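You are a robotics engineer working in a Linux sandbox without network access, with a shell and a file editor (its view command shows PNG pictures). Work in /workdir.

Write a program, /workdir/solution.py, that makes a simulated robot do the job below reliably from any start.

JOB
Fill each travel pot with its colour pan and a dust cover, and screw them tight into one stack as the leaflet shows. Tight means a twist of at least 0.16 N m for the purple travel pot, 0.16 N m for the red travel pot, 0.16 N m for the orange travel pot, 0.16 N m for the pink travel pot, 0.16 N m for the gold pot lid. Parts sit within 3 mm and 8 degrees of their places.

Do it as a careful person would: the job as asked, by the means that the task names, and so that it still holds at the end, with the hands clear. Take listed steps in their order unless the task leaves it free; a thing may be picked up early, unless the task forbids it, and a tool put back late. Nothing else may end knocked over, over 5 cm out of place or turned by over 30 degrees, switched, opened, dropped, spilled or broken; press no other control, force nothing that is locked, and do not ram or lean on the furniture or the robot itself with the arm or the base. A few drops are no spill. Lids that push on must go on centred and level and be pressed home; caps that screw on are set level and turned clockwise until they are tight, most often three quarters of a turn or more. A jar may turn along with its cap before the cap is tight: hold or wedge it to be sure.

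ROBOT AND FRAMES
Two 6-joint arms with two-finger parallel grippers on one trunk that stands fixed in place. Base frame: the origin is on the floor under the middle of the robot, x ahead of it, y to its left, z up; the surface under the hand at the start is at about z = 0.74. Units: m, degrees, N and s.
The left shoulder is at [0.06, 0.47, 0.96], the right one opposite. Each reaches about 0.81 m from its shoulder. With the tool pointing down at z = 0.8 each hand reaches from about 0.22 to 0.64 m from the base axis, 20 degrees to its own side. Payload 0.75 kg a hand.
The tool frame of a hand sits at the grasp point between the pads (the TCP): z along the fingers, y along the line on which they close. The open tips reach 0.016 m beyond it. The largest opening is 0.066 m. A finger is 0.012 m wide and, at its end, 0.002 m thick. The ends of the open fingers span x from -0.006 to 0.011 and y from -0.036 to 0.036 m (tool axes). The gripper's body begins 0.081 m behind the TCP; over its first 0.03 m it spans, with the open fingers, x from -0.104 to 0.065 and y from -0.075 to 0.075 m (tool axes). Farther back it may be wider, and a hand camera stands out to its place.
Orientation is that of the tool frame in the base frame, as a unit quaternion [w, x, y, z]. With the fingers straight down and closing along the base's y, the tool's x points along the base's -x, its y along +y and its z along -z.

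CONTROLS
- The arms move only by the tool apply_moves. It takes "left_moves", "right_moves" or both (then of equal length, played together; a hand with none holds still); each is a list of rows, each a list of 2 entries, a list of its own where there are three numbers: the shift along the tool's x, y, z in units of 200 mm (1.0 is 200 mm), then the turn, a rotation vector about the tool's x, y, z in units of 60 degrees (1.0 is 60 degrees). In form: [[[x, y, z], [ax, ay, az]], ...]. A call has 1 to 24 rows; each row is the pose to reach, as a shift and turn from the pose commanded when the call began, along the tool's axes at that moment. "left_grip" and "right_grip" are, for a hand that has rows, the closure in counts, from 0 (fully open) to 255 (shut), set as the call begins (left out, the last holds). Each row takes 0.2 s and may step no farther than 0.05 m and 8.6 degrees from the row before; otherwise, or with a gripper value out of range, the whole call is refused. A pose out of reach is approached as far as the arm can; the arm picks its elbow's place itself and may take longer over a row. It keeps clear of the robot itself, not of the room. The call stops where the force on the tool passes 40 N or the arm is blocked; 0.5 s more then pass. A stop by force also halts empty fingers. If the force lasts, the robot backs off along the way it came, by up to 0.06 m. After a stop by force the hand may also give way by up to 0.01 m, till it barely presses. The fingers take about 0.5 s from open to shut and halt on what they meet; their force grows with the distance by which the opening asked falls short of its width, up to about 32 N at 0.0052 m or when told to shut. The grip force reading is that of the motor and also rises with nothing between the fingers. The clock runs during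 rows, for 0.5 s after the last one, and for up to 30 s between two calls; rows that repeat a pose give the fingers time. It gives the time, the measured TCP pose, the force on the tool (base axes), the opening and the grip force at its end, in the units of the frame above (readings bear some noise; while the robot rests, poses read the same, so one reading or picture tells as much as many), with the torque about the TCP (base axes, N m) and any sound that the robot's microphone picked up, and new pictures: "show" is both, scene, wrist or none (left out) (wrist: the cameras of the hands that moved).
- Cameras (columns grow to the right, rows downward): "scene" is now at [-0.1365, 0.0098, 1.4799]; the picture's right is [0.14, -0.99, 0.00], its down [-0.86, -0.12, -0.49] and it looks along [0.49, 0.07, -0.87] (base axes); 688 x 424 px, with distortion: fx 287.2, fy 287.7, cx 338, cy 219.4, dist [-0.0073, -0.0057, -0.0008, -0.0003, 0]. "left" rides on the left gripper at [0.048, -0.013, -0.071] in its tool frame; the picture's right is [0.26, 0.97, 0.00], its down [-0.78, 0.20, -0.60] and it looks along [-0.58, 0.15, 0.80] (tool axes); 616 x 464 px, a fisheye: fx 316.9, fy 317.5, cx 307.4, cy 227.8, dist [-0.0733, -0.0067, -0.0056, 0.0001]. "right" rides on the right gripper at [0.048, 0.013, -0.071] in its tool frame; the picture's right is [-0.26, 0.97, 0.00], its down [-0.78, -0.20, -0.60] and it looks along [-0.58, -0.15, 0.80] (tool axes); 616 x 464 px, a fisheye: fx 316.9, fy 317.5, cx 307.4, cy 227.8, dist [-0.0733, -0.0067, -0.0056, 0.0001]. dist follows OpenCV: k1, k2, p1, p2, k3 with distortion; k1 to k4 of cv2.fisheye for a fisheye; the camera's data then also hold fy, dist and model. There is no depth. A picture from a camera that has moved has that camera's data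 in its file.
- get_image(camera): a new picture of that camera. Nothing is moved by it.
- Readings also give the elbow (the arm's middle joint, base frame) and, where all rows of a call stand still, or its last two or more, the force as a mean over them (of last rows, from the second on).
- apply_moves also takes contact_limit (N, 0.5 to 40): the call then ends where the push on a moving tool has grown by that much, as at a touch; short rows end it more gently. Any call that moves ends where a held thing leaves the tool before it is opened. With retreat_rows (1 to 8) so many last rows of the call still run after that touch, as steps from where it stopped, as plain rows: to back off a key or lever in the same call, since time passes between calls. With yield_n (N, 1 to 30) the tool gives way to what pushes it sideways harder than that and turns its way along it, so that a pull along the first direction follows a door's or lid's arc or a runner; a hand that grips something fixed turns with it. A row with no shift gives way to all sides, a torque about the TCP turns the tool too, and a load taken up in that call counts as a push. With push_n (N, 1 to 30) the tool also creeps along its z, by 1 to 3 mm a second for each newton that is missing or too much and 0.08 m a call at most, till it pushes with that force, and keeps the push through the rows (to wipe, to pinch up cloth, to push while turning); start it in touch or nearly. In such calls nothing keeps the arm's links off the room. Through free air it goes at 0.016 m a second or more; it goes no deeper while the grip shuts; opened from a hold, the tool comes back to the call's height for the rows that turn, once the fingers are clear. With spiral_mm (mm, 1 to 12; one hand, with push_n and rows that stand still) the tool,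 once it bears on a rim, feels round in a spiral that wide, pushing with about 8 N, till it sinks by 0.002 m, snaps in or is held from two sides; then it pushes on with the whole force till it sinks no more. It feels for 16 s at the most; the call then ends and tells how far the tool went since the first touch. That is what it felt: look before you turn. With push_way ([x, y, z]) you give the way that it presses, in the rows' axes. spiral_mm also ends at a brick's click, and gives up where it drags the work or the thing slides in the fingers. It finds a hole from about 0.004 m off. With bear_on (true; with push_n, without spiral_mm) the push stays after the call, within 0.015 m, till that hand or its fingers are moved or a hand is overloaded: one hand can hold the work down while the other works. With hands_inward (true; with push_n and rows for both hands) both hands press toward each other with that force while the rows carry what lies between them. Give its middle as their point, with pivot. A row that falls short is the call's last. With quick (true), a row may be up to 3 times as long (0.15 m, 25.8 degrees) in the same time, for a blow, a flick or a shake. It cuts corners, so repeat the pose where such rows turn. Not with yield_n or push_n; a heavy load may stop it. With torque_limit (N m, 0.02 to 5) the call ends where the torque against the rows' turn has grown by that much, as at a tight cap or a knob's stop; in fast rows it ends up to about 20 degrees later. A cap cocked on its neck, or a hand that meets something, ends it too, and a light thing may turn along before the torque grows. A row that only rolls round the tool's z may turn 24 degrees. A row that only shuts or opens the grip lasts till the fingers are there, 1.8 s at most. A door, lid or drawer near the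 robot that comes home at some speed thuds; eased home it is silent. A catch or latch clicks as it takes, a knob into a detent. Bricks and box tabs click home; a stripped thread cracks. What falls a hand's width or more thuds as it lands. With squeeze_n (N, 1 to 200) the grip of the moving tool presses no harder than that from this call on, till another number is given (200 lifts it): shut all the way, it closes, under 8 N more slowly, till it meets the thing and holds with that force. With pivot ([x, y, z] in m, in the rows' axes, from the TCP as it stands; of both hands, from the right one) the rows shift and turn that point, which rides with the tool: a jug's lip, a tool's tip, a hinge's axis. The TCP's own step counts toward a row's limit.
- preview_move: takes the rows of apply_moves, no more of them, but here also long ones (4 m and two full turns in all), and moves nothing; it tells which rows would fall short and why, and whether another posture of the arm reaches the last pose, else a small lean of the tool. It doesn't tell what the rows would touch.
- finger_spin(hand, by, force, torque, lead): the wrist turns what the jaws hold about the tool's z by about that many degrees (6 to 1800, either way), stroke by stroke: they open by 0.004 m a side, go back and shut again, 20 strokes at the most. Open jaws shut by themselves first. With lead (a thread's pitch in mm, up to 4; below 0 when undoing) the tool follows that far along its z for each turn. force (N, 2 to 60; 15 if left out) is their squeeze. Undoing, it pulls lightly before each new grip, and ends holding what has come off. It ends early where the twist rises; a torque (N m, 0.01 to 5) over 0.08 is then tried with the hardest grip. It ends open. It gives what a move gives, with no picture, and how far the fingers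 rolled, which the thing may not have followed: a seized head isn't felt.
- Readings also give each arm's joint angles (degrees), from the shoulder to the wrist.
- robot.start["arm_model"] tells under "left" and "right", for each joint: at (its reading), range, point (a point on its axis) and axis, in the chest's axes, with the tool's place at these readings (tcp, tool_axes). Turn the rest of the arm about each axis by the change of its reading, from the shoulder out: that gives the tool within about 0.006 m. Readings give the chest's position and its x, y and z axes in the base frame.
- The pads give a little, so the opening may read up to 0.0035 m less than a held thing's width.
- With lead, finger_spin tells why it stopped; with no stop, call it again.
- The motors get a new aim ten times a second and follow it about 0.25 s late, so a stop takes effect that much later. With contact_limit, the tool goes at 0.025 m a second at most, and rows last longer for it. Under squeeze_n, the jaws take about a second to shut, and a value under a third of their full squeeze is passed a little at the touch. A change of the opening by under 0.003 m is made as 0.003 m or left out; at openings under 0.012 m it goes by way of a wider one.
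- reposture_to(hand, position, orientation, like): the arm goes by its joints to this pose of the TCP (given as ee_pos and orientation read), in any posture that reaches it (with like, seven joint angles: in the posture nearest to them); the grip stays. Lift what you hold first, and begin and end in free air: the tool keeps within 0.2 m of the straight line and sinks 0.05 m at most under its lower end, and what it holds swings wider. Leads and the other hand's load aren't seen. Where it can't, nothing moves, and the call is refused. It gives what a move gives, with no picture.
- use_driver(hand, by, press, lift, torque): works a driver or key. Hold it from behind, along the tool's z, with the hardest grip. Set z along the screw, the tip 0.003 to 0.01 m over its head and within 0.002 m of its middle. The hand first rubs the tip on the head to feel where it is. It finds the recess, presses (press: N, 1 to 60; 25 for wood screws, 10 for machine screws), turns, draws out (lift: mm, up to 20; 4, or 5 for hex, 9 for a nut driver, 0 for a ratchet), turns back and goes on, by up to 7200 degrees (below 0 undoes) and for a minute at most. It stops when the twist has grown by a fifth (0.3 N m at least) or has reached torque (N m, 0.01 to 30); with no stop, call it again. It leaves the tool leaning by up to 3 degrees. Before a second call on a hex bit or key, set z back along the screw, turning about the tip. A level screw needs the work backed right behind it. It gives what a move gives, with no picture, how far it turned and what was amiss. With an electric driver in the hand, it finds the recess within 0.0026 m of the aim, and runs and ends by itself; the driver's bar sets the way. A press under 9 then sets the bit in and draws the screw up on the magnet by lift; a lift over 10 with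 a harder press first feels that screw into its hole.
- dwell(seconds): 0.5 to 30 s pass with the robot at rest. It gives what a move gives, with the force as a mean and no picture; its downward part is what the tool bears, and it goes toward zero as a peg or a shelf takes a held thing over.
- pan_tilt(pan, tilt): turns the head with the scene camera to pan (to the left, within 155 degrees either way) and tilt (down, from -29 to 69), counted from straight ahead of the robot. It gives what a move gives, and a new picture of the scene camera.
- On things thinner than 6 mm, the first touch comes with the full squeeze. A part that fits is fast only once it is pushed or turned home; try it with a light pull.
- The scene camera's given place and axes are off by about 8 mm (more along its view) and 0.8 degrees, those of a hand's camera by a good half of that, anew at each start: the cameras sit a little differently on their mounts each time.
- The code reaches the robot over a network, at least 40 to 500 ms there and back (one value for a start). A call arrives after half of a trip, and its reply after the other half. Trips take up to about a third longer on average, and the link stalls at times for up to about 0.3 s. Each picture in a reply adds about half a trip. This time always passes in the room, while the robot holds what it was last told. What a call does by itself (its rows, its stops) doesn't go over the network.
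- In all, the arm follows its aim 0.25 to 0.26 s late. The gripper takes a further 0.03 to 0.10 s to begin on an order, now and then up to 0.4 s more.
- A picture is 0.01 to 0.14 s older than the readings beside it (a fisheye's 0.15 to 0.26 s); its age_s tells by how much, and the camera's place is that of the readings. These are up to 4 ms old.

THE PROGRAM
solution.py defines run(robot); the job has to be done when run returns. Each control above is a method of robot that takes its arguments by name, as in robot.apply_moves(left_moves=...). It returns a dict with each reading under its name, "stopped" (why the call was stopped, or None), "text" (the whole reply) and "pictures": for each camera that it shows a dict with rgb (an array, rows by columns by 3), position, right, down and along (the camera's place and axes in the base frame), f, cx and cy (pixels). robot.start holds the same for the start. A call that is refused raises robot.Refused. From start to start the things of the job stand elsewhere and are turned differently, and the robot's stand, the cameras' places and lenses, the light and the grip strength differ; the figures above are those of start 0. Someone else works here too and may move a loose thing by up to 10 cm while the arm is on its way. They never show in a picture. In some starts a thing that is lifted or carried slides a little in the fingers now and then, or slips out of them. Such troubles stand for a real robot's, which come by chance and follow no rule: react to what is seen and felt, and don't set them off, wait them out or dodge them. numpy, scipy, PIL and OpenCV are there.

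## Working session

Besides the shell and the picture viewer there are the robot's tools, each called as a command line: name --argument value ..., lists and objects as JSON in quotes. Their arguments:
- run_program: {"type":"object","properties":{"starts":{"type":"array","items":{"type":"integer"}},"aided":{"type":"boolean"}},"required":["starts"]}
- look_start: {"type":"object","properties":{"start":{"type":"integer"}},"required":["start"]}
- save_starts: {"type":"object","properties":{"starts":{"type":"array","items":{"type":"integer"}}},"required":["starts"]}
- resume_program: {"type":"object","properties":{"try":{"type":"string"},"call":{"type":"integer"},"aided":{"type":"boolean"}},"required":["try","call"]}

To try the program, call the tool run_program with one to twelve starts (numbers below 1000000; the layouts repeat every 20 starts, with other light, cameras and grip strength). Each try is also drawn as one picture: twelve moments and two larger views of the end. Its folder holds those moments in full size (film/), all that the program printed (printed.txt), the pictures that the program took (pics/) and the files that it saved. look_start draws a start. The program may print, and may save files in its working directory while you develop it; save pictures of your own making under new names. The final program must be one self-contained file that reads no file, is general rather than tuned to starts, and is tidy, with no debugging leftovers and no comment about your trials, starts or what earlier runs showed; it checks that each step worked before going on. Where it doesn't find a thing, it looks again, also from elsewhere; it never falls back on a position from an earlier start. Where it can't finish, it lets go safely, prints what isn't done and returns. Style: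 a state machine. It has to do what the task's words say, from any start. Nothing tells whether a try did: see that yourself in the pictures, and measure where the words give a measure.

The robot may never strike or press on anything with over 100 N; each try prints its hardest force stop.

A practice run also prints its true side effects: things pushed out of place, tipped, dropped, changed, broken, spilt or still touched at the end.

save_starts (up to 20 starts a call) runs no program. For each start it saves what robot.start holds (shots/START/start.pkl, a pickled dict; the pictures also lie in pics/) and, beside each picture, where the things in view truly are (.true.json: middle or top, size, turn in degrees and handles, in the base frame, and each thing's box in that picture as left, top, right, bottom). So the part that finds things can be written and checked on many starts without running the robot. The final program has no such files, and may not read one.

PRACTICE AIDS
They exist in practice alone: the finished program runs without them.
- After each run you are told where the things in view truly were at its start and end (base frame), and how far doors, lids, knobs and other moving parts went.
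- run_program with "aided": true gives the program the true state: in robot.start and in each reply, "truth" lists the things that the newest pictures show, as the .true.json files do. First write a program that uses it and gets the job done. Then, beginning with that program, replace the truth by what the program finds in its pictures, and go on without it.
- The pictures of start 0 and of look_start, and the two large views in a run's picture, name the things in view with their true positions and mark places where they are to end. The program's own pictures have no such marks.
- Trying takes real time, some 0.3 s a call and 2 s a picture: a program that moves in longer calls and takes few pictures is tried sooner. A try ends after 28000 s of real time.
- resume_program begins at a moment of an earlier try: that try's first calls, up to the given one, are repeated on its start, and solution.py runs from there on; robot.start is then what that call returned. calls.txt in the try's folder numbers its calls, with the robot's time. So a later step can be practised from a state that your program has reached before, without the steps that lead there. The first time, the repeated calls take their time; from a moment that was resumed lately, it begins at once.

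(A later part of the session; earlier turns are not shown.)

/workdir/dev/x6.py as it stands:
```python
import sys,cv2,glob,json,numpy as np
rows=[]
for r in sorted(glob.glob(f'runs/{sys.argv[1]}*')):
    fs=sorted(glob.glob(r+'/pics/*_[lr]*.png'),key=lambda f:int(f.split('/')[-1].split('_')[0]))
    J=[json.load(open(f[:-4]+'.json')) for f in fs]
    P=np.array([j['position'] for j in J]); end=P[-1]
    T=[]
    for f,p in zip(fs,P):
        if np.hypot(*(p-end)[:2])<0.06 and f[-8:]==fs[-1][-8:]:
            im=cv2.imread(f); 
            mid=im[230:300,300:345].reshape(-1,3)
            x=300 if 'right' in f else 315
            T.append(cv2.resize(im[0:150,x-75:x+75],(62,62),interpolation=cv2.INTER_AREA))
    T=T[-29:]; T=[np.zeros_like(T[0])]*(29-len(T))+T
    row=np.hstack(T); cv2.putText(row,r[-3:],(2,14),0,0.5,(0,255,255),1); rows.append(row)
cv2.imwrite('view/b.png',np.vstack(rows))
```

View /workdir/view/b.png

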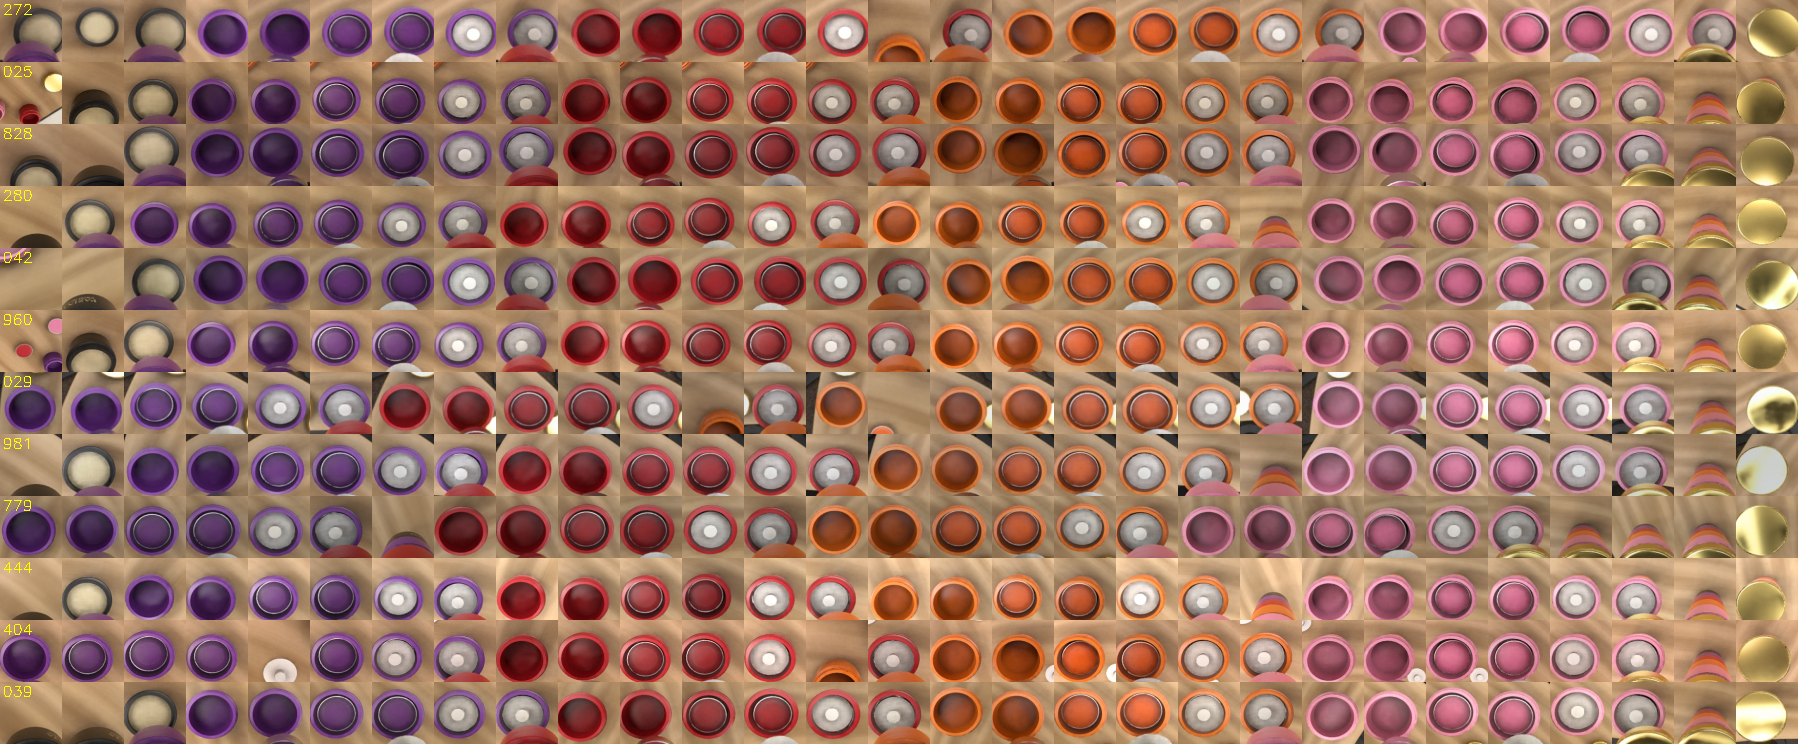

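View /workdir/runs/049_start696029/film.png

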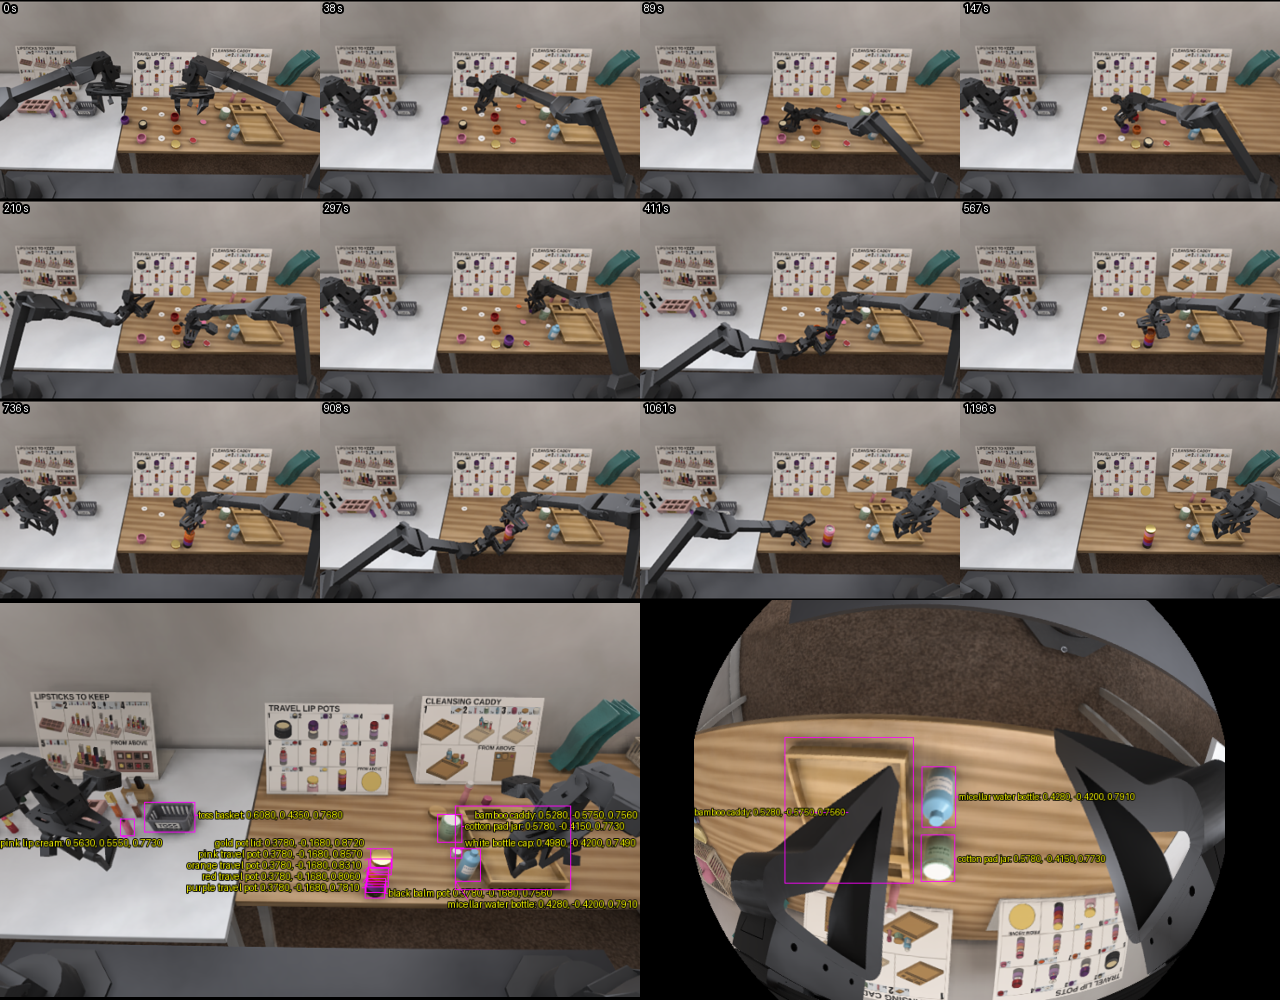

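```bash
cd /workdir && cat > dev/cs.py <<'E'
import sys,glob,cv2,numpy as np
r,a,b=sys.argv[1],int(sys.argv[2]),int(sys.argv[3])
fs=sorted(glob.glob(f'runs/{r}/pics/*_[lr]*.png'),key=lambda f:int(f.split('/')[-1].split('_')[0]))[a:b]
T=[]
for f in fs:
    im=cv2.resize(cv2.imread(f),None,fx=0.4,fy=0.4,interpolation=cv2.INTER_AREA); cv2.putText(im,f.split('/')[-1][:5],(2,14),0,0.5,(0,255,255),1); T.append(im)
while len(T)%7: T.append(np.zeros_like(T[0]))
cv2.imwrite(sys.argv[4],np.vstack([np.hstack(T[i:i+7]) for i in range(0,len(T),7)]))
E
python3 dev/cs.py 049_start663280 10 38 view/a.png; python3 dev/cs.py 049_start209272 10 38 view/c.png
```

```text
(no output)
```

View /workdir/view/a.png

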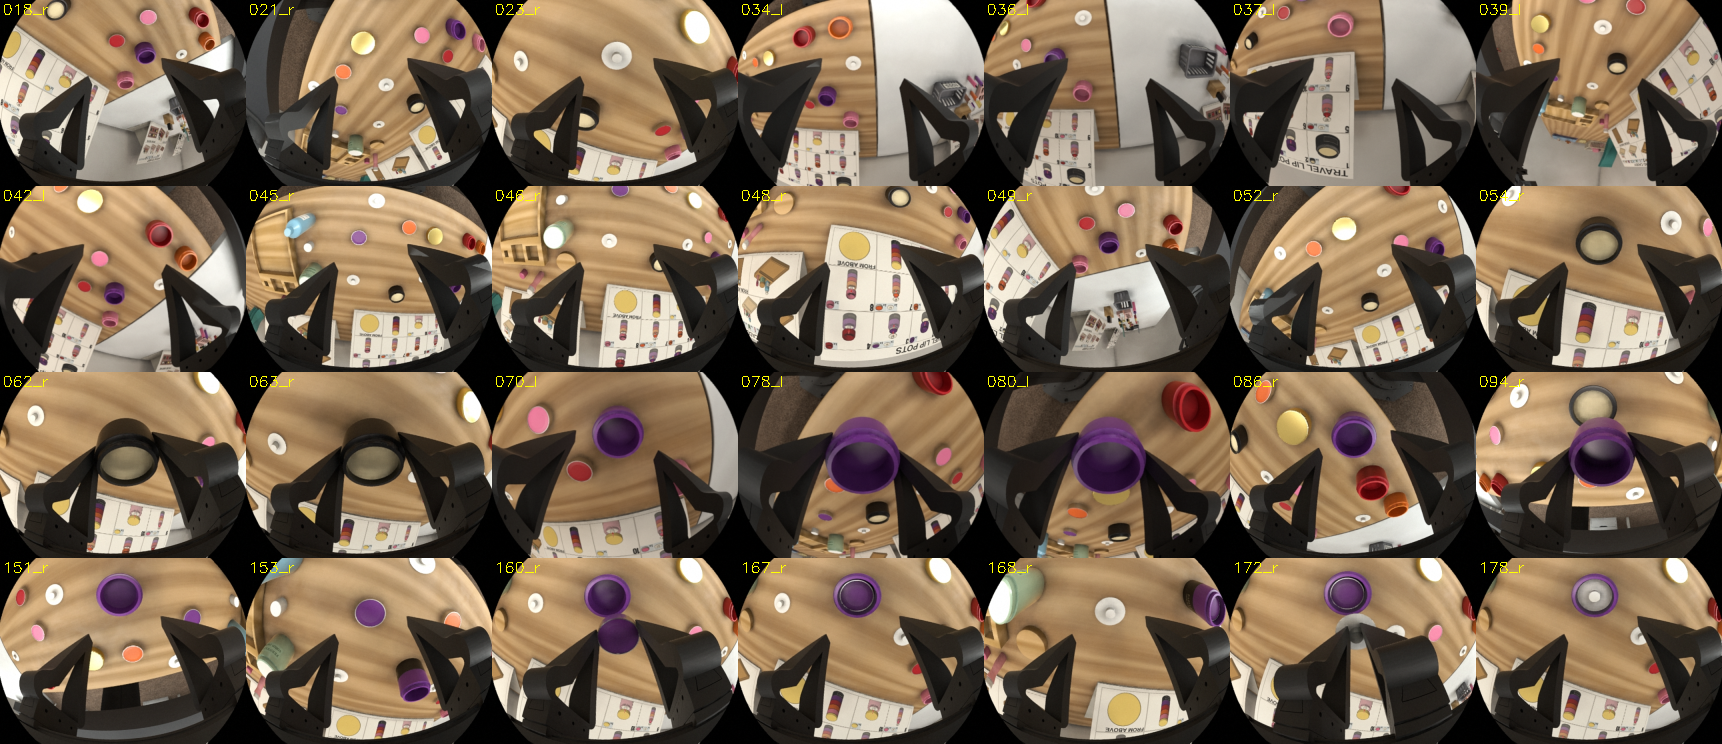

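View /workdir/view/c.png

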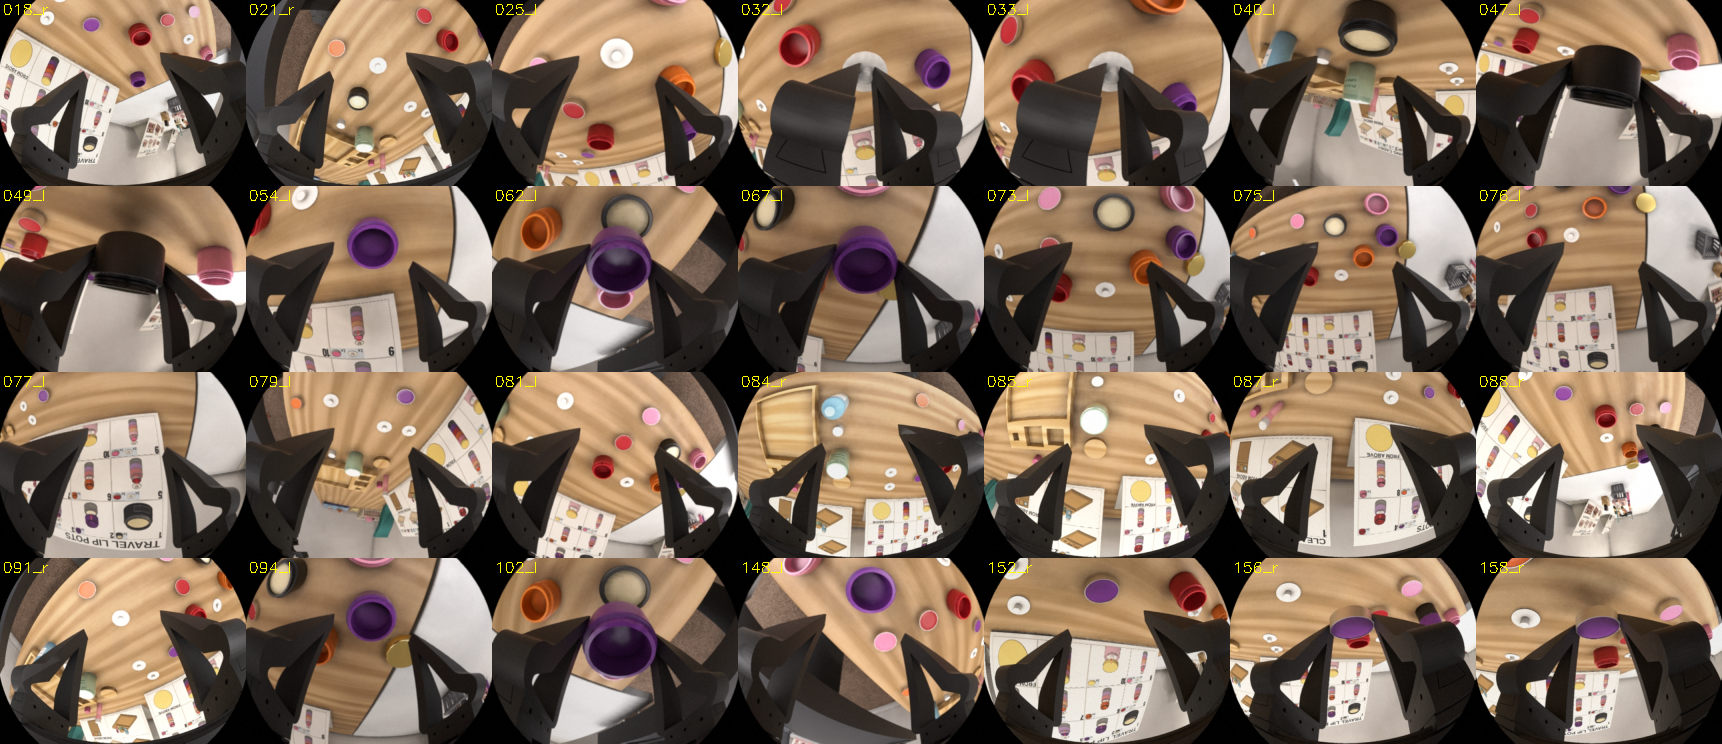

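```bash
cd /workdir && md5sum solution.py && grep -l -i crack runs/*/trace.txt | wc -l && python3 -c "
import random,glob
used={int(r.split('start')[1]) for r in glob.glob('runs/*start*')}
done={s%20 for s in [766444, 209272, 692960, 455828, 283025, 739779, 696029, 726981, 673042, 663280, 926404, 944039]}
S=[random.randrange(1000,49999)*20+l for l in range(20) if l not in done]+[random.randrange(20000,999999)]
print(S,[s for s in S if s in used])"
```

```text
f5358fd092f4e03a8687d656c7fdf60d  solution.py
0
[107823, 710626, 633847, 37470, 624771, 775473, 616714, 670875, 568096, 210337, 976198, 178469] []
```

run_program --starts '[107823,710626,633847,37470,624771,775473,616714,670875,568096,210337,976198,178469]'

```text
start 107823: the program ran to its end; ended at 884 s after 452 calls; force stops 0; side effects: none; picture: runs/050_start107823/film.png
truly, at the start (base frame, m): black balm pot middle [0.492, -0.104, 0.756], turned -143.0 degrees; purple colour pan middle [0.606, -0.157, 0.745], turned 73.0 degrees; dust cover middle [0.58, -0.336, 0.745], turned -105.0 degrees; red colour pan middle [0.506, -0.354, 0.745], turned -25.0 degrees; dust cover middle [0.392, -0.396, 0.745], turned 26.0 degrees; orange colour pan middle [0.505, -0.204, 0.745], turned -151.0 degrees; dust cover middle [0.404, 0.02, 0.745], turned 11.0 degrees; pink colour pan middle [0.317, -0.165, 0.745], turned -23.0 degrees; dust cover middle [0.481, -0.286, 0.745], turned 149.0 degrees; purple travel pot middle [0.397, -0.133, 0.756], turned 12.0 degrees; red travel pot middle [0.588, -0.022, 0.756], turned 122.0 degrees; orange travel pot middle [0.376, 0.09, 0.756], turned -80.0 degrees; pink travel pot middle [0.336, -0.019, 0.756], turned -1.0 degrees; gold pot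 lid middle [0.553, 0.062, 0.746], turned 9.0 degrees; micellar water bottle middle [0.378, -0.47, 0.791], turned -90.0 degrees; cotton pad jar middle [0.528, -0.465, 0.773], turned -90.0 degrees
truly, at the end (base frame, m): black balm pot middle [0.449, -0.085, 0.756], turned 43.0 degrees; purple travel pot middle [0.449, -0.085, 0.781], turned 163.0 degrees; red travel pot middle [0.449, -0.085, 0.806], turned -69.0 degrees; orange travel pot middle [0.449, -0.085, 0.831], turned 91.0 degrees; pink travel pot middle [0.449, -0.085, 0.857], turned -119.0 degrees; gold pot lid middle [0.449, -0.085, 0.872], turned -124.0 degrees; micellar water bottle middle [0.378, -0.47, 0.791], turned -90.0 degrees; white bottle cap middle [0.448, -0.47, 0.749], turned -90.0 degrees; cotton pad jar middle [0.528, -0.465, 0.773], turned -90.0 degrees; pink lip cream middle [0.513, 0.505, 0.773], turned -98.0 degrees; toss basket middle [0.558, 0.385, 0.768], turned -90.0 degrees; purple lip cream middle [0.513, 0.57, 0.773], turned -88.0 degrees; brown lip cream middle [0.588, 0.505, 0.789], turned -83.0 degrees; bamboo caddy middle [0.478, -0.625, 0.756], turned -90.0 degrees; orange lip cream middle [0.588, 0.57, 0.789], turned -93.0 degrees
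The stack is filled and tight.

start 710626: the program ran to its end; ended at 974 s after 470 calls; force stops 0; side effects: none; picture: runs/050_start710626/film.png
truly, at the start (base frame, m): black balm pot middle [0.349, 0.034, 0.756], turned 28.0 degrees; purple colour pan middle [0.422, -0.055, 0.745], turned 53.0 degrees; dust cover middle [0.412, -0.146, 0.745], turned -176.0 degrees; red colour pan middle [0.356, -0.055, 0.745], turned 4.0 degrees; dust cover middle [0.277, 0.115, 0.745], turned -16.0 degrees; orange colour pan middle [0.592, 0.071, 0.745], turned -89.0 degrees; dust cover middle [0.473, 0.087, 0.745], turned -162.0 degrees; pink colour pan middle [0.482, -0.168, 0.745], turned -116.0 degrees; dust cover middle [0.325, -0.136, 0.745], turned 107.0 degrees; purple travel pot middle [0.399, 0.143, 0.756], turned 86.0 degrees; red travel pot middle [0.497, 0.169, 0.756], turned -33.0 degrees; orange travel pot middle [0.31, 0.196, 0.756], turned -34.0 degrees; pink travel pot middle [0.298, 0.29, 0.756], turned -95.0 degrees; gold pot lid middle [0.517, -0.013, 0.746], turned -142.0 degrees; micellar water bottle middle [0.328, -0.32, 0.791], turned -90.0 degrees; white bottle cap middle [0.398, -0.32, 0.749], turned -90.0 degrees
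truly, at the end (base frame, m): black balm pot middle [0.367, 0.062, 0.756], turned 125.0 degrees; purple travel pot middle [0.367, 0.062, 0.781], turned 141.0 degrees; red travel pot middle [0.367, 0.062, 0.806], turned 47.0 degrees; orange travel pot middle [0.367, 0.062, 0.831], turned 136.0 degrees; pink travel pot middle [0.367, 0.062, 0.857], turned -169.0 degrees; gold pot lid middle [0.367, 0.062, 0.872], turned -152.0 degrees; micellar water bottle middle [0.328, -0.32, 0.791], turned -90.0 degrees; white bottle cap middle [0.398, -0.32, 0.749], turned -90.0 degrees; bamboo caddy middle [0.428, -0.475, 0.756], turned -90.0 degrees; cotton pad jar middle [0.478, -0.315, 0.773], turned -90.0 degrees; toss basket middle [0.508, 0.535, 0.768], turned -90.0 degrees; pink lip cream middle [0.463, 0.655, 0.773], turned -98.0 degrees; bamboo jar lid middle [0.568, -0.31, 0.747], turned -90.0 degrees; face brush middle [0.623, -0.41, 0.787], turned -90.0 degrees
The stack is filled and tight.

start 633847: the program ran to its end; ended at 1079 s after 511 calls; force stops 0; side effects: none; picture: runs/050_start633847/film.png
truly, at the start (base frame, m): black balm pot middle [0.56, -0.2, 0.756], turned 18.0 degrees; purple colour pan middle [0.32, -0.055, 0.745], turned 93.0 degrees; dust cover middle [0.43, -0.078, 0.745], turned 81.0 degrees; red colour pan middle [0.304, -0.137, 0.745], turned 69.0 degrees; dust cover middle [0.372, 0.045, 0.745], turned 9.0 degrees; orange colour pan middle [0.401, -0.196, 0.745], turned 131.0 degrees; dust cover middle [0.312, -0.297, 0.745], turned -166.0 degrees; pink colour pan middle [0.567, -0.075, 0.745], turned 133.0 degrees; dust cover middle [0.468, -0.174, 0.745], turned -36.0 degrees; purple travel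 pot middle [0.416, 0.123, 0.756], turned -9.0 degrees; red travel pot middle [0.539, 0.135, 0.756], turned 8.0 degrees; orange travel pot middle [0.581, 0.06, 0.756], turned -103.0 degrees; pink travel pot middle [0.294, 0.088, 0.756], turned 130.0 degrees; gold pot lid middle [0.45, 0.022, 0.746], turned -82.0 degrees; micellar water bottle middle [0.328, -0.42, 0.791], turned -90.0 degrees; white bottle cap middle [0.398, -0.42, 0.749], turned -90.0 degrees
truly, at the end (base frame, m): black balm pot middle [0.413, -0.074, 0.756], turned -65.0 degrees; purple travel pot middle [0.413, -0.074, 0.781], turned -175.0 degrees; red travel pot middle [0.413, -0.074, 0.806], turned -157.0 degrees; orange travel pot middle [0.413, -0.074, 0.831], turned 147.0 degrees; pink travel pot middle [0.413, -0.074, 0.857], turned 11.0 degrees; gold pot lid middle [0.413, -0.074, 0.872], turned -152.0 degrees; micellar water bottle middle [0.328, -0.42, 0.791], turned -90.0 degrees; white bottle cap middle [0.398, -0.42, 0.749], turned -90.0 degrees; cotton pad jar middle [0.478, -0.415, 0.773], turned -90.0 degrees; pink lip cream middle [0.463, 0.555, 0.773], turned -98.0 degrees; toss basket middle [0.508, 0.435, 0.768], turned -90.0 degrees; bamboo caddy middle [0.428, -0.575, 0.756], turned -90.0 degrees; brown lip cream middle [0.538, 0.555, 0.789], turned -83.0 degrees; bamboo jar lid middle [0.568, -0.41, 0.747], turned -90.0 degrees; orange lip cream middle [0.538, 0.62, 0.789], turned -93.0 degrees
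The stack is filled and tight.

start 37470: the program ran to its end; ended at 1090 s after 462 calls; force stops 0; side effects: none; picture: runs/050_start37470/film.png
truly, at the start (base frame, m): black balm pot middle [0.459, 0.011, 0.756], turned -76.0 degrees; purple colour pan middle [0.555, 0.026, 0.745], turned 1.0 degrees; dust cover middle [0.515, -0.316, 0.745], turned 55.0 degrees; red colour pan middle [0.543, -0.055, 0.745], turned -125.0 degrees; dust cover middle [0.317, -0.257, 0.745], turned -105.0 degrees; orange colour pan middle [0.545, -0.136, 0.745], turned -149.0 degrees; dust cover middle [0.307, -0.054, 0.745], turned -28.0 degrees; pink colour pan middle [0.501, -0.197, 0.745], turned -77.0 degrees; dust cover middle [0.408, -0.067, 0.745], turned -131.0 degrees; purple travel pot middle [0.339, 0.121, 0.756], turned 132.0 degrees; red travel pot middle [0.472, 0.184, 0.756], turned 100.0 degrees; orange travel pot middle [0.401, -0.178, 0.756], turned 65.0 degrees; pink travel pot middle [0.629, 0.167, 0.756], turned 179.0 degrees; gold pot lid middle [0.308, -0.161, 0.746], turned -50.0 degrees; micellar water bottle middle [0.328, -0.42, 0.791], turned -90.0 degrees; toss basket middle [0.508, 0.435, 0.768], turned -90.0 degrees
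truly, at the end (base frame, m): black balm pot middle [0.406, -0.049, 0.756], turned 17.0 degrees; dust cover middle [0.407, -0.049, 0.867], turned 52.0 degrees; pink colour pan middle [0.407, -0.048, 0.856], turned -86.0 degrees; purple travel pot middle [0.406, -0.049, 0.781], turned -173.0 degrees; red travel pot middle [0.406, -0.049, 0.806], turned -139.0 degrees; orange travel pot middle [0.406, -0.049, 0.831], turned -55.0 degrees; pink travel pot middle [0.406, -0.049, 0.857], turned -15.0 degrees; gold pot lid middle [0.406, -0.049, 0.872], turned -160.0 degrees; micellar water bottle middle [0.328, -0.42, 0.791], turned -90.0 degrees; white bottle cap middle [0.398, -0.42, 0.749], turned -90.0 degrees; cotton pad jar middle [0.478, -0.415, 0.773], turned -90.0 degrees; toss basket middle [0.508, 0.435, 0.768], turned -90.0 degrees; pink lip cream middle [0.463, 0.555, 0.773], turned -98.0 degrees; bamboo caddy middle [0.428, -0.575, 0.756], turned -90.0 degrees; purple lip cream middle [0.463, 0.62, 0.773], turned -88.0 degrees; brown lip cream middle [0.538, 0.555, 0.789], turned -83.0 degrees
The stack is filled and tight.

start 624771: the program ran to its end; ended at 1102 s after 486 calls; force stops 0; side effects: none; picture: runs/050_start624771/film.png
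truly, at the start (base frame, m): black balm pot middle [0.611, -0.08, 0.756], turned 53.0 degrees; purple colour pan middle [0.447, -0.147, 0.745], turned -80.0 degrees; dust cover middle [0.595, 0.043, 0.745], turned 125.0 degrees; red colour pan middle [0.489, 0.054, 0.745], turned -95.0 degrees; dust cover middle [0.454, -0.214, 0.745], turned -136.0 degrees; orange colour pan middle [0.334, -0.081, 0.745], turned 141.0 degrees; dust cover middle [0.589, -0.186, 0.745], turned 27.0 degrees; pink colour pan middle [0.352, -0.273, 0.745], turned 73.0 degrees; dust cover middle [0.559, -0.267, 0.745], turned -178.0 degrees; purple travel pot middle [0.478, -0.301, 0.756], turned -169.0 degrees; red travel pot middle [0.393, 0.031, 0.756], turned -12.0 degrees; orange travel pot middle [0.477, -0.029, 0.756], turned -83.0 degrees; pink travel pot middle [0.373, 0.14, 0.756], turned -65.0 degrees; gold pot lid middle [0.472, 0.128, 0.746], turned 81.0 degrees; micellar water bottle middle [0.378, -0.42, 0.791], turned -90.0 degrees; white bottle cap middle [0.448, -0.42, 0.749], turned -90.0 degrees
truly, at the end (base frame, m): black balm pot middle [0.337, -0.183, 0.756], turned -42.0 degrees; purple travel pot middle [0.337, -0.183, 0.781], turned 99.0 degrees; red travel pot middle [0.337, -0.183, 0.806], turned -143.0 degrees; orange travel pot middle [0.337, -0.183, 0.831], turned -160.0 degrees; pink travel pot middle [0.337, -0.183, 0.857], turned -146.0 degrees; gold pot lid middle [0.337, -0.183, 0.872], turned 5.0 degrees; micellar water bottle middle [0.378, -0.42, 0.791], turned -90.0 degrees; white bottle cap middle [0.448, -0.42, 0.749], turned -90.0 degrees; cotton pad jar middle [0.528, -0.415, 0.773], turned -90.0 degrees; pink lip cream middle [0.513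, 0.555, 0.773], turned -98.0 degrees; toss basket middle [0.558, 0.435, 0.768], turned -90.0 degrees; bamboo caddy middle [0.478, -0.575, 0.756], turned -90.0 degrees; brown lip cream middle [0.588, 0.555, 0.789], turned -83.0 degrees
Trouble after 10 of 13 steps: the pink pan is not where it was
The stack is filled and tight.

start 775473: the program ran to its end; ended at 1006 s after 479 calls; force stops 0; side effects: none; picture: runs/050_start775473/film.png
truly, at the start (base frame, m): black balm pot middle [0.55, -0.209, 0.756], turned -29.0 degrees; purple colour pan middle [0.289, -0.193, 0.745], turned -6.0 degrees; dust cover middle [0.302, -0.258, 0.745], turned -85.0 degrees; red colour pan middle [0.294, -0.096, 0.745], turned -43.0 degrees; dust cover middle [0.384, -0.21, 0.745], turned 122.0 degrees; orange colour pan middle [0.569, -0.308, 0.745], turned -165.0 degrees; dust cover middle [0.394, 0.055, 0.745], turned 50.0 degrees; pink colour pan middle [0.595, 0.095, 0.745], turned -143.0 degrees; dust cover middle [0.452, -0.167, 0.745], turned -48.0 degrees; purple travel pot middle [0.325, 0.137, 0.756], turned 159.0 degrees; red travel pot middle [0.481, 0.087, 0.756], turned 7.0 degrees; orange travel pot middle [0.589, 0.0, 0.756], turned -92.0 degrees; pink travel pot middle [0.407, -0.021, 0.756], turned 54.0 degrees; gold pot lid middle [0.59, -0.1, 0.746], turned 154.0 degrees; micellar water bottle middle [0.328, -0.47, 0.791], turned -90.0 degrees; cotton pad jar middle [0.478, -0.465, 0.773], turned -90.0 degrees
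truly, at the end (base frame, m): black balm pot middle [0.383, -0.049, 0.756], turned 159.0 degrees; dust cover middle [0.383, -0.049, 0.867], turned -2.0 degrees; pink colour pan middle [0.384, -0.049, 0.856], turned 121.0 degrees; purple travel pot middle [0.383, -0.049, 0.781], turned -91.0 degrees; red travel pot middle [0.383, -0.049, 0.806], turned -93.0 degrees; orange travel pot middle [0.383, -0.049, 0.831], turned -178.0 degrees; pink travel pot middle [0.383, -0.049, 0.857], turned -41.0 degrees; gold pot lid middle [0.383, -0.049, 0.872], turned 96.0 degrees; micellar water bottle middle [0.328, -0.47, 0.791], turned -90.0 degrees; white bottle cap middle [0.398, -0.47, 0.749], turned -90.0 degrees; pink lip cream middle [0.463, 0.505, 0.773], turned -98.0 degrees; cotton pad jar middle [0.478, -0.465, 0.773], turned -90.0 degrees; toss basket middle [0.508, 0.385, 0.768], turned -90.0 degrees; brown lip cream middle [0.538, 0.505, 0.789], turned -83.0 degrees; orange lip cream middle [0.538, 0.57, 0.789], turned -93.0 degrees; bamboo caddy middle [0.428, -0.625, 0.756], turned -90.0 degrees
The stack is filled and tight.

start 616714: the program ran to its end; ended at 950 s after 502 calls; force stops 0; side effects: none; picture: runs/050_start616714/film.png
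truly, at the start (base frame, m): black balm pot middle [0.508, -0.052, 0.756], turned -179.0 degrees; purple colour pan middle [0.447, -0.123, 0.745], turned 118.0 degrees; dust cover middle [0.348, -0.264, 0.745], turned -99.0 degrees; red colour pan middle [0.592, -0.276, 0.745], turned -48.0 degrees; dust cover middle [0.617, -0.11, 0.745], turned -67.0 degrees; orange colour pan middle [0.474, -0.261, 0.745], turned -175.0 degrees; dust cover middle [0.486, 0.023, 0.745], turned 169.0 degrees; pink colour pan middle [0.413, -0.062, 0.745], turned -80.0 degrees; dust cover middle [0.391, 0.027, 0.745], turned -55.0 degrees; purple travel pot middle [0.543, -0.167, 0.756], turned 76.0 degrees; red travel pot middle [0.61, 0.087, 0.756], turned -77.0 degrees; orange travel pot middle [0.513, 0.133, 0.756], turned -46.0 degrees; pink travel pot middle [0.375, 0.111, 0.756], turned -66.0 degrees; gold pot lid middle [0.6, 0.011, 0.746], turned 6.0 degrees; micellar water bottle middle [0.378, -0.42, 0.791], turned -90.0 degrees; white bottle cap middle [0.448, -0.42, 0.749], turned -90.0 degrees
truly, at the end (base frame, m): black balm pot middle [0.357, -0.151, 0.756], turned 73.0 degrees; purple travel pot middle [0.357, -0.151, 0.781], turned -52.0 degrees; red travel pot middle [0.357, -0.151, 0.806], turned 142.0 degrees; orange travel pot middle [0.357, -0.151, 0.831], turned 162.0 degrees; pink travel pot middle [0.357, -0.151, 0.857], turned 168.0 degrees; gold pot lid middle [0.357, -0.151, 0.872], turned -127.0 degrees; micellar water bottle middle [0.378, -0.42, 0.791], turned -90.0 degrees; white bottle cap middle [0.448, -0.42, 0.749], turned -90.0 degrees; cotton pad jar middle [0.528, -0.415, 0.773], turned -90.0 degrees; pink lip cream middle [0.513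, 0.555, 0.773], turned -98.0 degrees; toss basket middle [0.558, 0.435, 0.768], turned -90.0 degrees; bamboo caddy middle [0.478, -0.575, 0.756], turned -90.0 degrees; purple lip cream middle [0.513, 0.62, 0.773], turned -88.0 degrees; brown lip cream middle [0.588, 0.555, 0.789], turned -83.0 degrees
The stack is filled and tight.

start 670875: the program ran to its end; ended at 901 s after 466 calls; force stops 0; side effects: none; picture: runs/050_start670875/film.png
truly, at the start (base frame, m): black balm pot middle [0.503, -0.09, 0.756], turned 146.0 degrees; purple colour pan middle [0.587, -0.074, 0.745], turned -172.0 degrees; dust cover middle [0.457, -0.188, 0.745], turned 161.0 degrees; red colour pan middle [0.409, -0.047, 0.745], turned -2.0 degrees; dust cover middle [0.546, -0.21, 0.745], turned 127.0 degrees; orange colour pan middle [0.408, -0.311, 0.745], turned -87.0 degrees; dust cover middle [0.405, 0.084, 0.745], turned -2.0 degrees; pink colour pan middle [0.314, -0.296, 0.745], turned -168.0 degrees; dust cover middle [0.312, -0.194, 0.745], turned 133.0 degrees; purple travel pot middle [0.34, 0.064, 0.756], turned -102.0 degrees; red travel pot middle [0.298, 0.146, 0.756], turned -131.0 degrees; orange travel pot middle [0.481, 0.139, 0.756], turned -95.0 degrees; pink travel pot middle [0.485, 0.031, 0.756], turned 61.0 degrees; gold pot lid middle [0.29, -0.029, 0.746], turned 16.0 degrees; toss basket middle [0.508, 0.435, 0.768], turned -90.0 degrees; micellar water bottle middle [0.328, -0.42, 0.791], turned -90.0 degrees
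truly, at the end (base frame, m): black balm pot middle [0.342, -0.159, 0.756], turned 120.0 degrees; dust cover middle [0.342, -0.159, 0.867], turned -25.0 degrees; purple travel pot middle [0.342, -0.159, 0.781], turned 164.0 degrees; red travel pot middle [0.342, -0.159, 0.806], turned 151.0 degrees; orange travel pot middle [0.342, -0.159, 0.831], turned -163.0 degrees; pink travel pot middle [0.342, -0.159, 0.857], turned 7.0 degrees; gold pot lid middle [0.342, -0.159, 0.872], turned -31.0 degrees; micellar water bottle middle [0.328, -0.42, 0.791], turned -90.0 degrees; white bottle cap middle [0.398, -0.42, 0.749], turned -90.0 degrees; cotton pad jar middle [0.478, -0.415, 0.773], turned -90.0 degrees; toss basket middle [0.508, 0.435, 0.768], turned -90.0 degrees; pink lip cream middle [0.463, 0.555, 0.773], turned -98.0 degrees; bamboo caddy middle [0.428, -0.575, 0.756], turned -90.0 degrees; purple lip cream middle [0.463, 0.62, 0.773], turned -88.0 degrees; brown lip cream middle [0.538, 0.555, 0.789], turned -83.0 degrees; bamboo jar lid middle [0.568, -0.41, 0.747], turned -90.0 degrees
The stack is filled and tight.

start 568096: the program ran to its end; ended at 1152 s after 524 calls; force stops 0; side effects: none; picture: runs/050_start568096/film.png
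truly, at the start (base frame, m): black balm pot middle [0.412, 0.241, 0.756], turned -31.0 degrees; purple colour pan middle [0.599, -0.151, 0.745], turned 73.0 degrees; dust cover middle [0.5, 0.109, 0.745], turned -142.0 degrees; red colour pan middle [0.391, 0.153, 0.745], turned 100.0 degrees; dust cover middle [0.333, -0.057, 0.745], turned 48.0 degrees; orange colour pan middle [0.575, 0.053, 0.745], turned 50.0 degrees; dust cover middle [0.495, -0.145, 0.745], turned 94.0 degrees; pink colour pan middle [0.495, -0.073, 0.745], turned 73.0 degrees; dust cover middle [0.355, -0.154, 0.745], turned -135.0 degrees; purple travel pot middle [0.563, 0.184, 0.756], turned -2.0 degrees; red travel pot middle [0.33, 0.242, 0.756], turned 113.0 degrees; orange travel pot middle [0.573, -0.03, 0.756], turned -110.0 degrees; pink travel pot middle [0.393, 0.078, 0.756], turned -174.0 degrees; gold pot lid middle [0.406, -0.04, 0.746], turned 168.0 degrees; toss basket middle [0.508, 0.535, 0.768], turned -90.0 degrees; micellar water bottle middle [0.328, -0.32, 0.791], turned -90.0 degrees
truly, at the end (base frame, m): black balm pot middle [0.339, -0.177, 0.756], turned -6.0 degrees; dust cover middle [0.339, -0.176, 0.867], turned -179.0 degrees; purple travel pot middle [0.339, -0.177, 0.781], turned -126.0 degrees; red travel pot middle [0.339, -0.177, 0.806], turned 10.0 degrees; orange travel pot middle [0.339, -0.177, 0.831], turned -38.0 degrees; pink travel pot middle [0.339, -0.177, 0.857], turned 125.0 degrees; gold pot lid middle [0.339, -0.177, 0.872], turned 129.0 degrees; micellar water bottle middle [0.328, -0.32, 0.791], turned -90.0 degrees; white bottle cap middle [0.398, -0.32, 0.749], turned -90.0 degrees; bamboo caddy middle [0.428, -0.475, 0.756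], turned -90.0 degrees; cotton pad jar middle [0.478, -0.315, 0.773], turned -90.0 degrees; toss basket middle [0.508, 0.535, 0.768], turned -90.0 degrees; bamboo jar lid middle [0.568, -0.31, 0.747], turned -90.0 degrees; face brush middle [0.623, -0.41, 0.787], turned -90.0 degrees
The stack is filled and tight.

start 210337: the program ran to its end; ended at 1175 s after 518 calls; force stops 0; side effects: none; picture: runs/050_start210337/film.png
truly, at the start (base frame, m): black balm pot middle [0.559, -0.176, 0.756], turned 106.0 degrees; purple colour pan middle [0.514, -0.345, 0.745], turned -56.0 degrees; dust cover middle [0.437, 0.053, 0.745], turned 162.0 degrees; red colour pan middle [0.333, -0.224, 0.745], turned -83.0 degrees; dust cover middle [0.399, -0.346, 0.745], turned -116.0 degrees; orange colour pan middle [0.342, -0.122, 0.745], turned -60.0 degrees; dust cover middle [0.551, -0.273, 0.745], turned 27.0 degrees; pink colour pan middle [0.482, -0.156, 0.745], turned -51.0 degrees; dust cover middle [0.429, -0.23, 0.745], turned -124.0 degrees; purple travel pot middle [0.514, -0.026, 0.756], turned -158.0 degrees; red travel pot middle [0.356, 0.098, 0.756], turned 115.0 degrees; orange travel pot middle [0.457, 0.137, 0.756], turned 34.0 degrees; pink travel pot middle [0.412, -0.106, 0.756], turned 5.0 degrees; gold pot lid middle [0.581, 0.066, 0.746], turned 166.0 degrees; micellar water bottle middle [0.378, -0.47, 0.791], turned -90.0 degrees; white bottle cap middle [0.448, -0.47, 0.749], turned -90.0 degrees
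truly, at the end (base frame, m): black balm pot middle [0.373, -0.024, 0.756], turned 169.0 degrees; purple travel pot middle [0.373, -0.024, 0.781], turned -97.0 degrees; red travel pot middle [0.373, -0.024, 0.806], turned -145.0 degrees; orange travel pot middle [0.373, -0.024, 0.831], turned -164.0 degrees; pink travel pot middle [0.373, -0.024, 0.857], turned -174.0 degrees; gold pot lid middle [0.373, -0.024, 0.872], turned 114.0 degrees; micellar water bottle middle [0.378, -0.47, 0.791], turned -90.0 degrees; white bottle cap middle [0.448, -0.47, 0.749], turned -90.0 degrees; cotton pad jar middle [0.528, -0.465, 0.773], turned -90.0 degrees; pink lip cream middle [0.513, 0.505, 0.773], turned -98.0 degrees; toss basket middle [0.558, 0.385, 0.768], turned -90.0 degrees; purple lip cream middle [0.513, 0.57, 0.773], turned -88.0 degrees; brown lip cream middle [0.588, 0.505, 0.789], turned -83.0 degrees; bamboo caddy middle [0.478, -0.625, 0.756], turned -90.0 degrees; orange lip cream middle [0.588, 0.57, 0.789], turned -93.0 degrees
Trouble after 0 of 13 steps: the black pot is not where it was
The stack is filled and tight.

start 976198: the program ran to its end; ended at 905 s after 466 calls; force stops 0; side effects: none; picture: runs/050_start976198/film.png
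truly, at the start (base frame, m): black balm pot middle [0.482, 0.021, 0.756], turned -161.0 degrees; purple colour pan middle [0.372, 0.058, 0.745], turned -132.0 degrees; dust cover middle [0.61, 0.207, 0.745], turned 33.0 degrees; red colour pan middle [0.599, 0.091, 0.745], turned 43.0 degrees; dust cover middle [0.555, -0.042, 0.745], turned -33.0 degrees; orange colour pan middle [0.295, 0.131, 0.745], turned -102.0 degrees; dust cover middle [0.368, -0.076, 0.745], turned -172.0 degrees; pink colour pan middle [0.332, 0.228, 0.745], turned -149.0 degrees; dust cover middle [0.456, 0.114, 0.745], turned 150.0 degrees; purple travel pot middle [0.426, 0.286, 0.756], turned 67.0 degrees; red travel pot middle [0.594, 0.38, 0.756], turned 54.0 degrees; orange travel pot middle [0.424, 0.195, 0.756], turned 41.0 degrees; pink travel pot middle [0.534, 0.2, 0.756], turned -69.0 degrees; gold pot lid middle [0.309, 0.303, 0.746], turned -23.0 degrees; micellar water bottle middle [0.328, -0.17, 0.791], turned -90.0 degrees; white bottle cap middle [0.398, -0.17, 0.749], turned -90.0 degrees
truly, at the end (base frame, m): black balm pot middle [0.363, 0.063, 0.756], turned 10.0 degrees; purple travel pot middle [0.363, 0.063, 0.781], turned -173.0 degrees; red travel pot middle [0.363, 0.063, 0.806], turned -95.0 degrees; orange travel pot middle [0.363, 0.063, 0.831], turned -27.0 degrees; pink travel pot middle [0.363, 0.063, 0.857], turned -135.0 degrees; gold pot lid middle [0.363, 0.063, 0.872], turned -79.0 degrees; micellar water bottle middle [0.328, -0.17, 0.791], turned -90.0 degrees; bamboo caddy middle [0.428, -0.325, 0.756], turned -90.0 degrees; white bottle cap middle [0.398, -0.17, 0.749], turned -90.0 degrees; cotton pad jar middle [0.478, -0.165,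 0.773], turned -90.0 degrees
Trouble after 5 of 13 steps: stopped in row 10 (left hand): the held thing left the tool; the commanded pose is now the measured one
The stack is filled and tight.

start 178469: the program ran to its end; ended at 1085 s after 520 calls; force stops 0; side effects: none; picture: runs/050_start178469/film.png
truly, at the start (base frame, m): black balm pot middle [0.5, 0.074, 0.756], turned 18.0 degrees; purple colour pan middle [0.728, -0.323, 0.745], turned 169.0 degrees; dust cover middle [0.641, -0.14, 0.745], turned -56.0 degrees; red colour pan middle [0.4, -0.201, 0.745], turned 164.0 degrees; dust cover middle [0.416, -0.033, 0.745], turned -137.0 degrees; orange colour pan middle [0.663, -0.278, 0.745], turned -22.0 degrees; dust cover middle [0.595, -0.035, 0.745], turned -179.0 degrees; pink colour pan middle [0.531, -0.281, 0.745], turned -162.0 degrees; dust cover middle [0.644, 0.076, 0.745], turned 165.0 degrees; purple travel pot middle [0.532, 0.183, 0.756], turned 133.0 degrees; red travel pot middle [0.562, -0.114, 0.756], turned 146.0 degrees; orange travel pot middle [0.467, -0.12, 0.756], turned 111.0 degrees; pink travel pot middle [0.403, 0.074, 0.756], turned -153.0 degrees; gold pot lid middle [0.375, -0.107, 0.746], turned 86.0 degrees
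truly, at the end (base frame, m): black balm pot middle [0.39, -0.169, 0.756], turned 23.0 degrees; purple travel pot middle [0.39, -0.169, 0.781], turned 41.0 degrees; red travel pot middle [0.39, -0.169, 0.806], turned 90.0 degrees; orange travel pot middle [0.39, -0.169, 0.831], turned 24.0 degrees; pink travel pot middle [0.39, -0.169, 0.857], turned 139.0 degrees; gold pot lid middle [0.39, -0.169, 0.872], turned 37.0 degrees; micellar water bottle middle [0.428, -0.42, 0.791], turned -90.0 degrees; white bottle cap middle [0.498, -0.42, 0.749], turned -90.0 degrees; cotton pad jar middle [0.578, -0.415, 0.773], turned -90.0 degrees; pink lip cream middle [0.563, 0.555, 0.773], turned -98.0 degrees; toss basket middle [0.608, 0.435, 0.768], turned -90.0 degrees; bamboo caddy middle [0.528, -0.575, 0.756], turned -90.0 degrees
The stack is filled and tight.
```

```bash
cd /workdir && python3 dev/x6.py 050 && md5sum solution.py solution_v10.py && sed -n 1,40p solution.py && grep -n '#' solution.py | cut -c1-170 && grep -h Trouble runs/049*/printed.txt runs/050*/printed.txt | cut -c1-110
```

```text
f5358fd092f4e03a8687d656c7fdf60d  solution.py
f5358fd092f4e03a8687d656c7fdf60d  solution_v10.py
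"""Fills the travel pots and screws them into one stack: one hand builds it, the other holds it while a joint is tightened."""

import cv2
import numpy as np
from scipy import ndimage

DEG, MM = np.pi / 180, 0.001
UP = np.array([0.0, 0.0, 1.0])
RISE = np.array([0.0, 0.0, 1.0, 0.0, 0.0])
TABLE = 0.74
JOINTS = [0, 1, 3, 4, 5, 6]
ARM, WRIST, REACH, OPEN, HOVER = 0.606, 0.2, 0.592, 0.066, 0.048
# Tilts of a grip from above; one beyond SLANT is the last resort at the end of the reach.
TILTS, SLANT = (0, 8, 15, 21, 27, 33, 39, 45, 52), 45

# Balls (x, y, z, radius) that cover a finger, counted from its inner face, and the rest of the hand.
FINGER_BALLS = MM * np.array([[1 + side * x, y, z, radius] for side in (-1, 1) for x, y, z, radius in (
    (3, 1, 14, 2), (4, 3, 7, 3.5), (5, 5, -3, 5.5), (8, 10, -18, 9), (8, 16, -42, 14), (8, 31, -44, 13), (12, 25, -64, 19))])
BODY_BALLS = MM * np.array([[x, y, -97, 17] for x in (-20, 0, 20) for y in (-59, -30, 0, 30, 59)] + [
    [-83, -6, -108, 22], [-83, 6, -108, 22], [-55, 0, -112, 22], [47, -13, -79, 19], [47, 13, -79, 19], [45, 0, -103, 22],
    [0, 0, -135, 45], [0, 0, -170, 45], [0, 0, -205, 45]])


def rot(vector):
    return cv2.Rodrigues(np.asarray(vector, float))[0]


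def rotvec(matrix):
    v = 0.5 * np.array([matrix[2, 1] - matrix[1, 2], matrix[0, 2] - matrix[2, 0], matrix[1, 0] - matrix[0, 1]])
    s, c = np.linalg.norm(v), 0.5 * (np.trace(matrix) - 1)
    if c < -0.99:
        return cv2.Rodrigues(matrix)[0].ravel()
    return v if s < 1e-9 else v * np.arctan2(s, c) / s


def from_quaternion(q):
    v = np.asarray(q[1:], float)
    s = np.linalg.norm(v)
    return rot(v * 2 * np.arctan2(s, q[0]) / max(s, 1e-12))

13:# Tilts of a grip from above; one beyond SLANT is the last resort at the end of the reach.
16:# Balls (x, y, z, radius) that cover a finger, counted from its inner face, and the rest of the hand.
319:# Colours in a light in which the table's wood has its usual one; those of the pots are of their inner walls.
326:# One finger in the tool frame as x, y beyond its inner face, z.
894:# Aims for a landing on the neck, outward and sideways; the soft arm drifts outward where it bears on something.
896:# Stances of the left hand; the right one takes their mirror images.
942:    # Moves
1131:    # Looks
1235:    # States
Trouble after 0 of 13 steps: the purple pot has slid in the fingers
Trouble after 0 of 13 steps: the purple pan is not where it was
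Trouble after 0 of 13 steps: no proper hold
Trouble after 0 of 13 steps: the pink pot is not where it was
Trouble after 7 of 13 steps: stopped in row 10 (right hand): the held thing left the tool; the commanded pose 
Trouble after 2 of 13 steps: stopped in row 11 (right hand): the held thing left the tool; the commanded pose 
Trouble after 0 of 13 steps: the black pot is not where it was
Trouble after 10 of 13 steps: the pink pan is not where it was
Trouble after 5 of 13 steps: stopped in row 10 (left hand): the held thing left the tool; the commanded pose i
```

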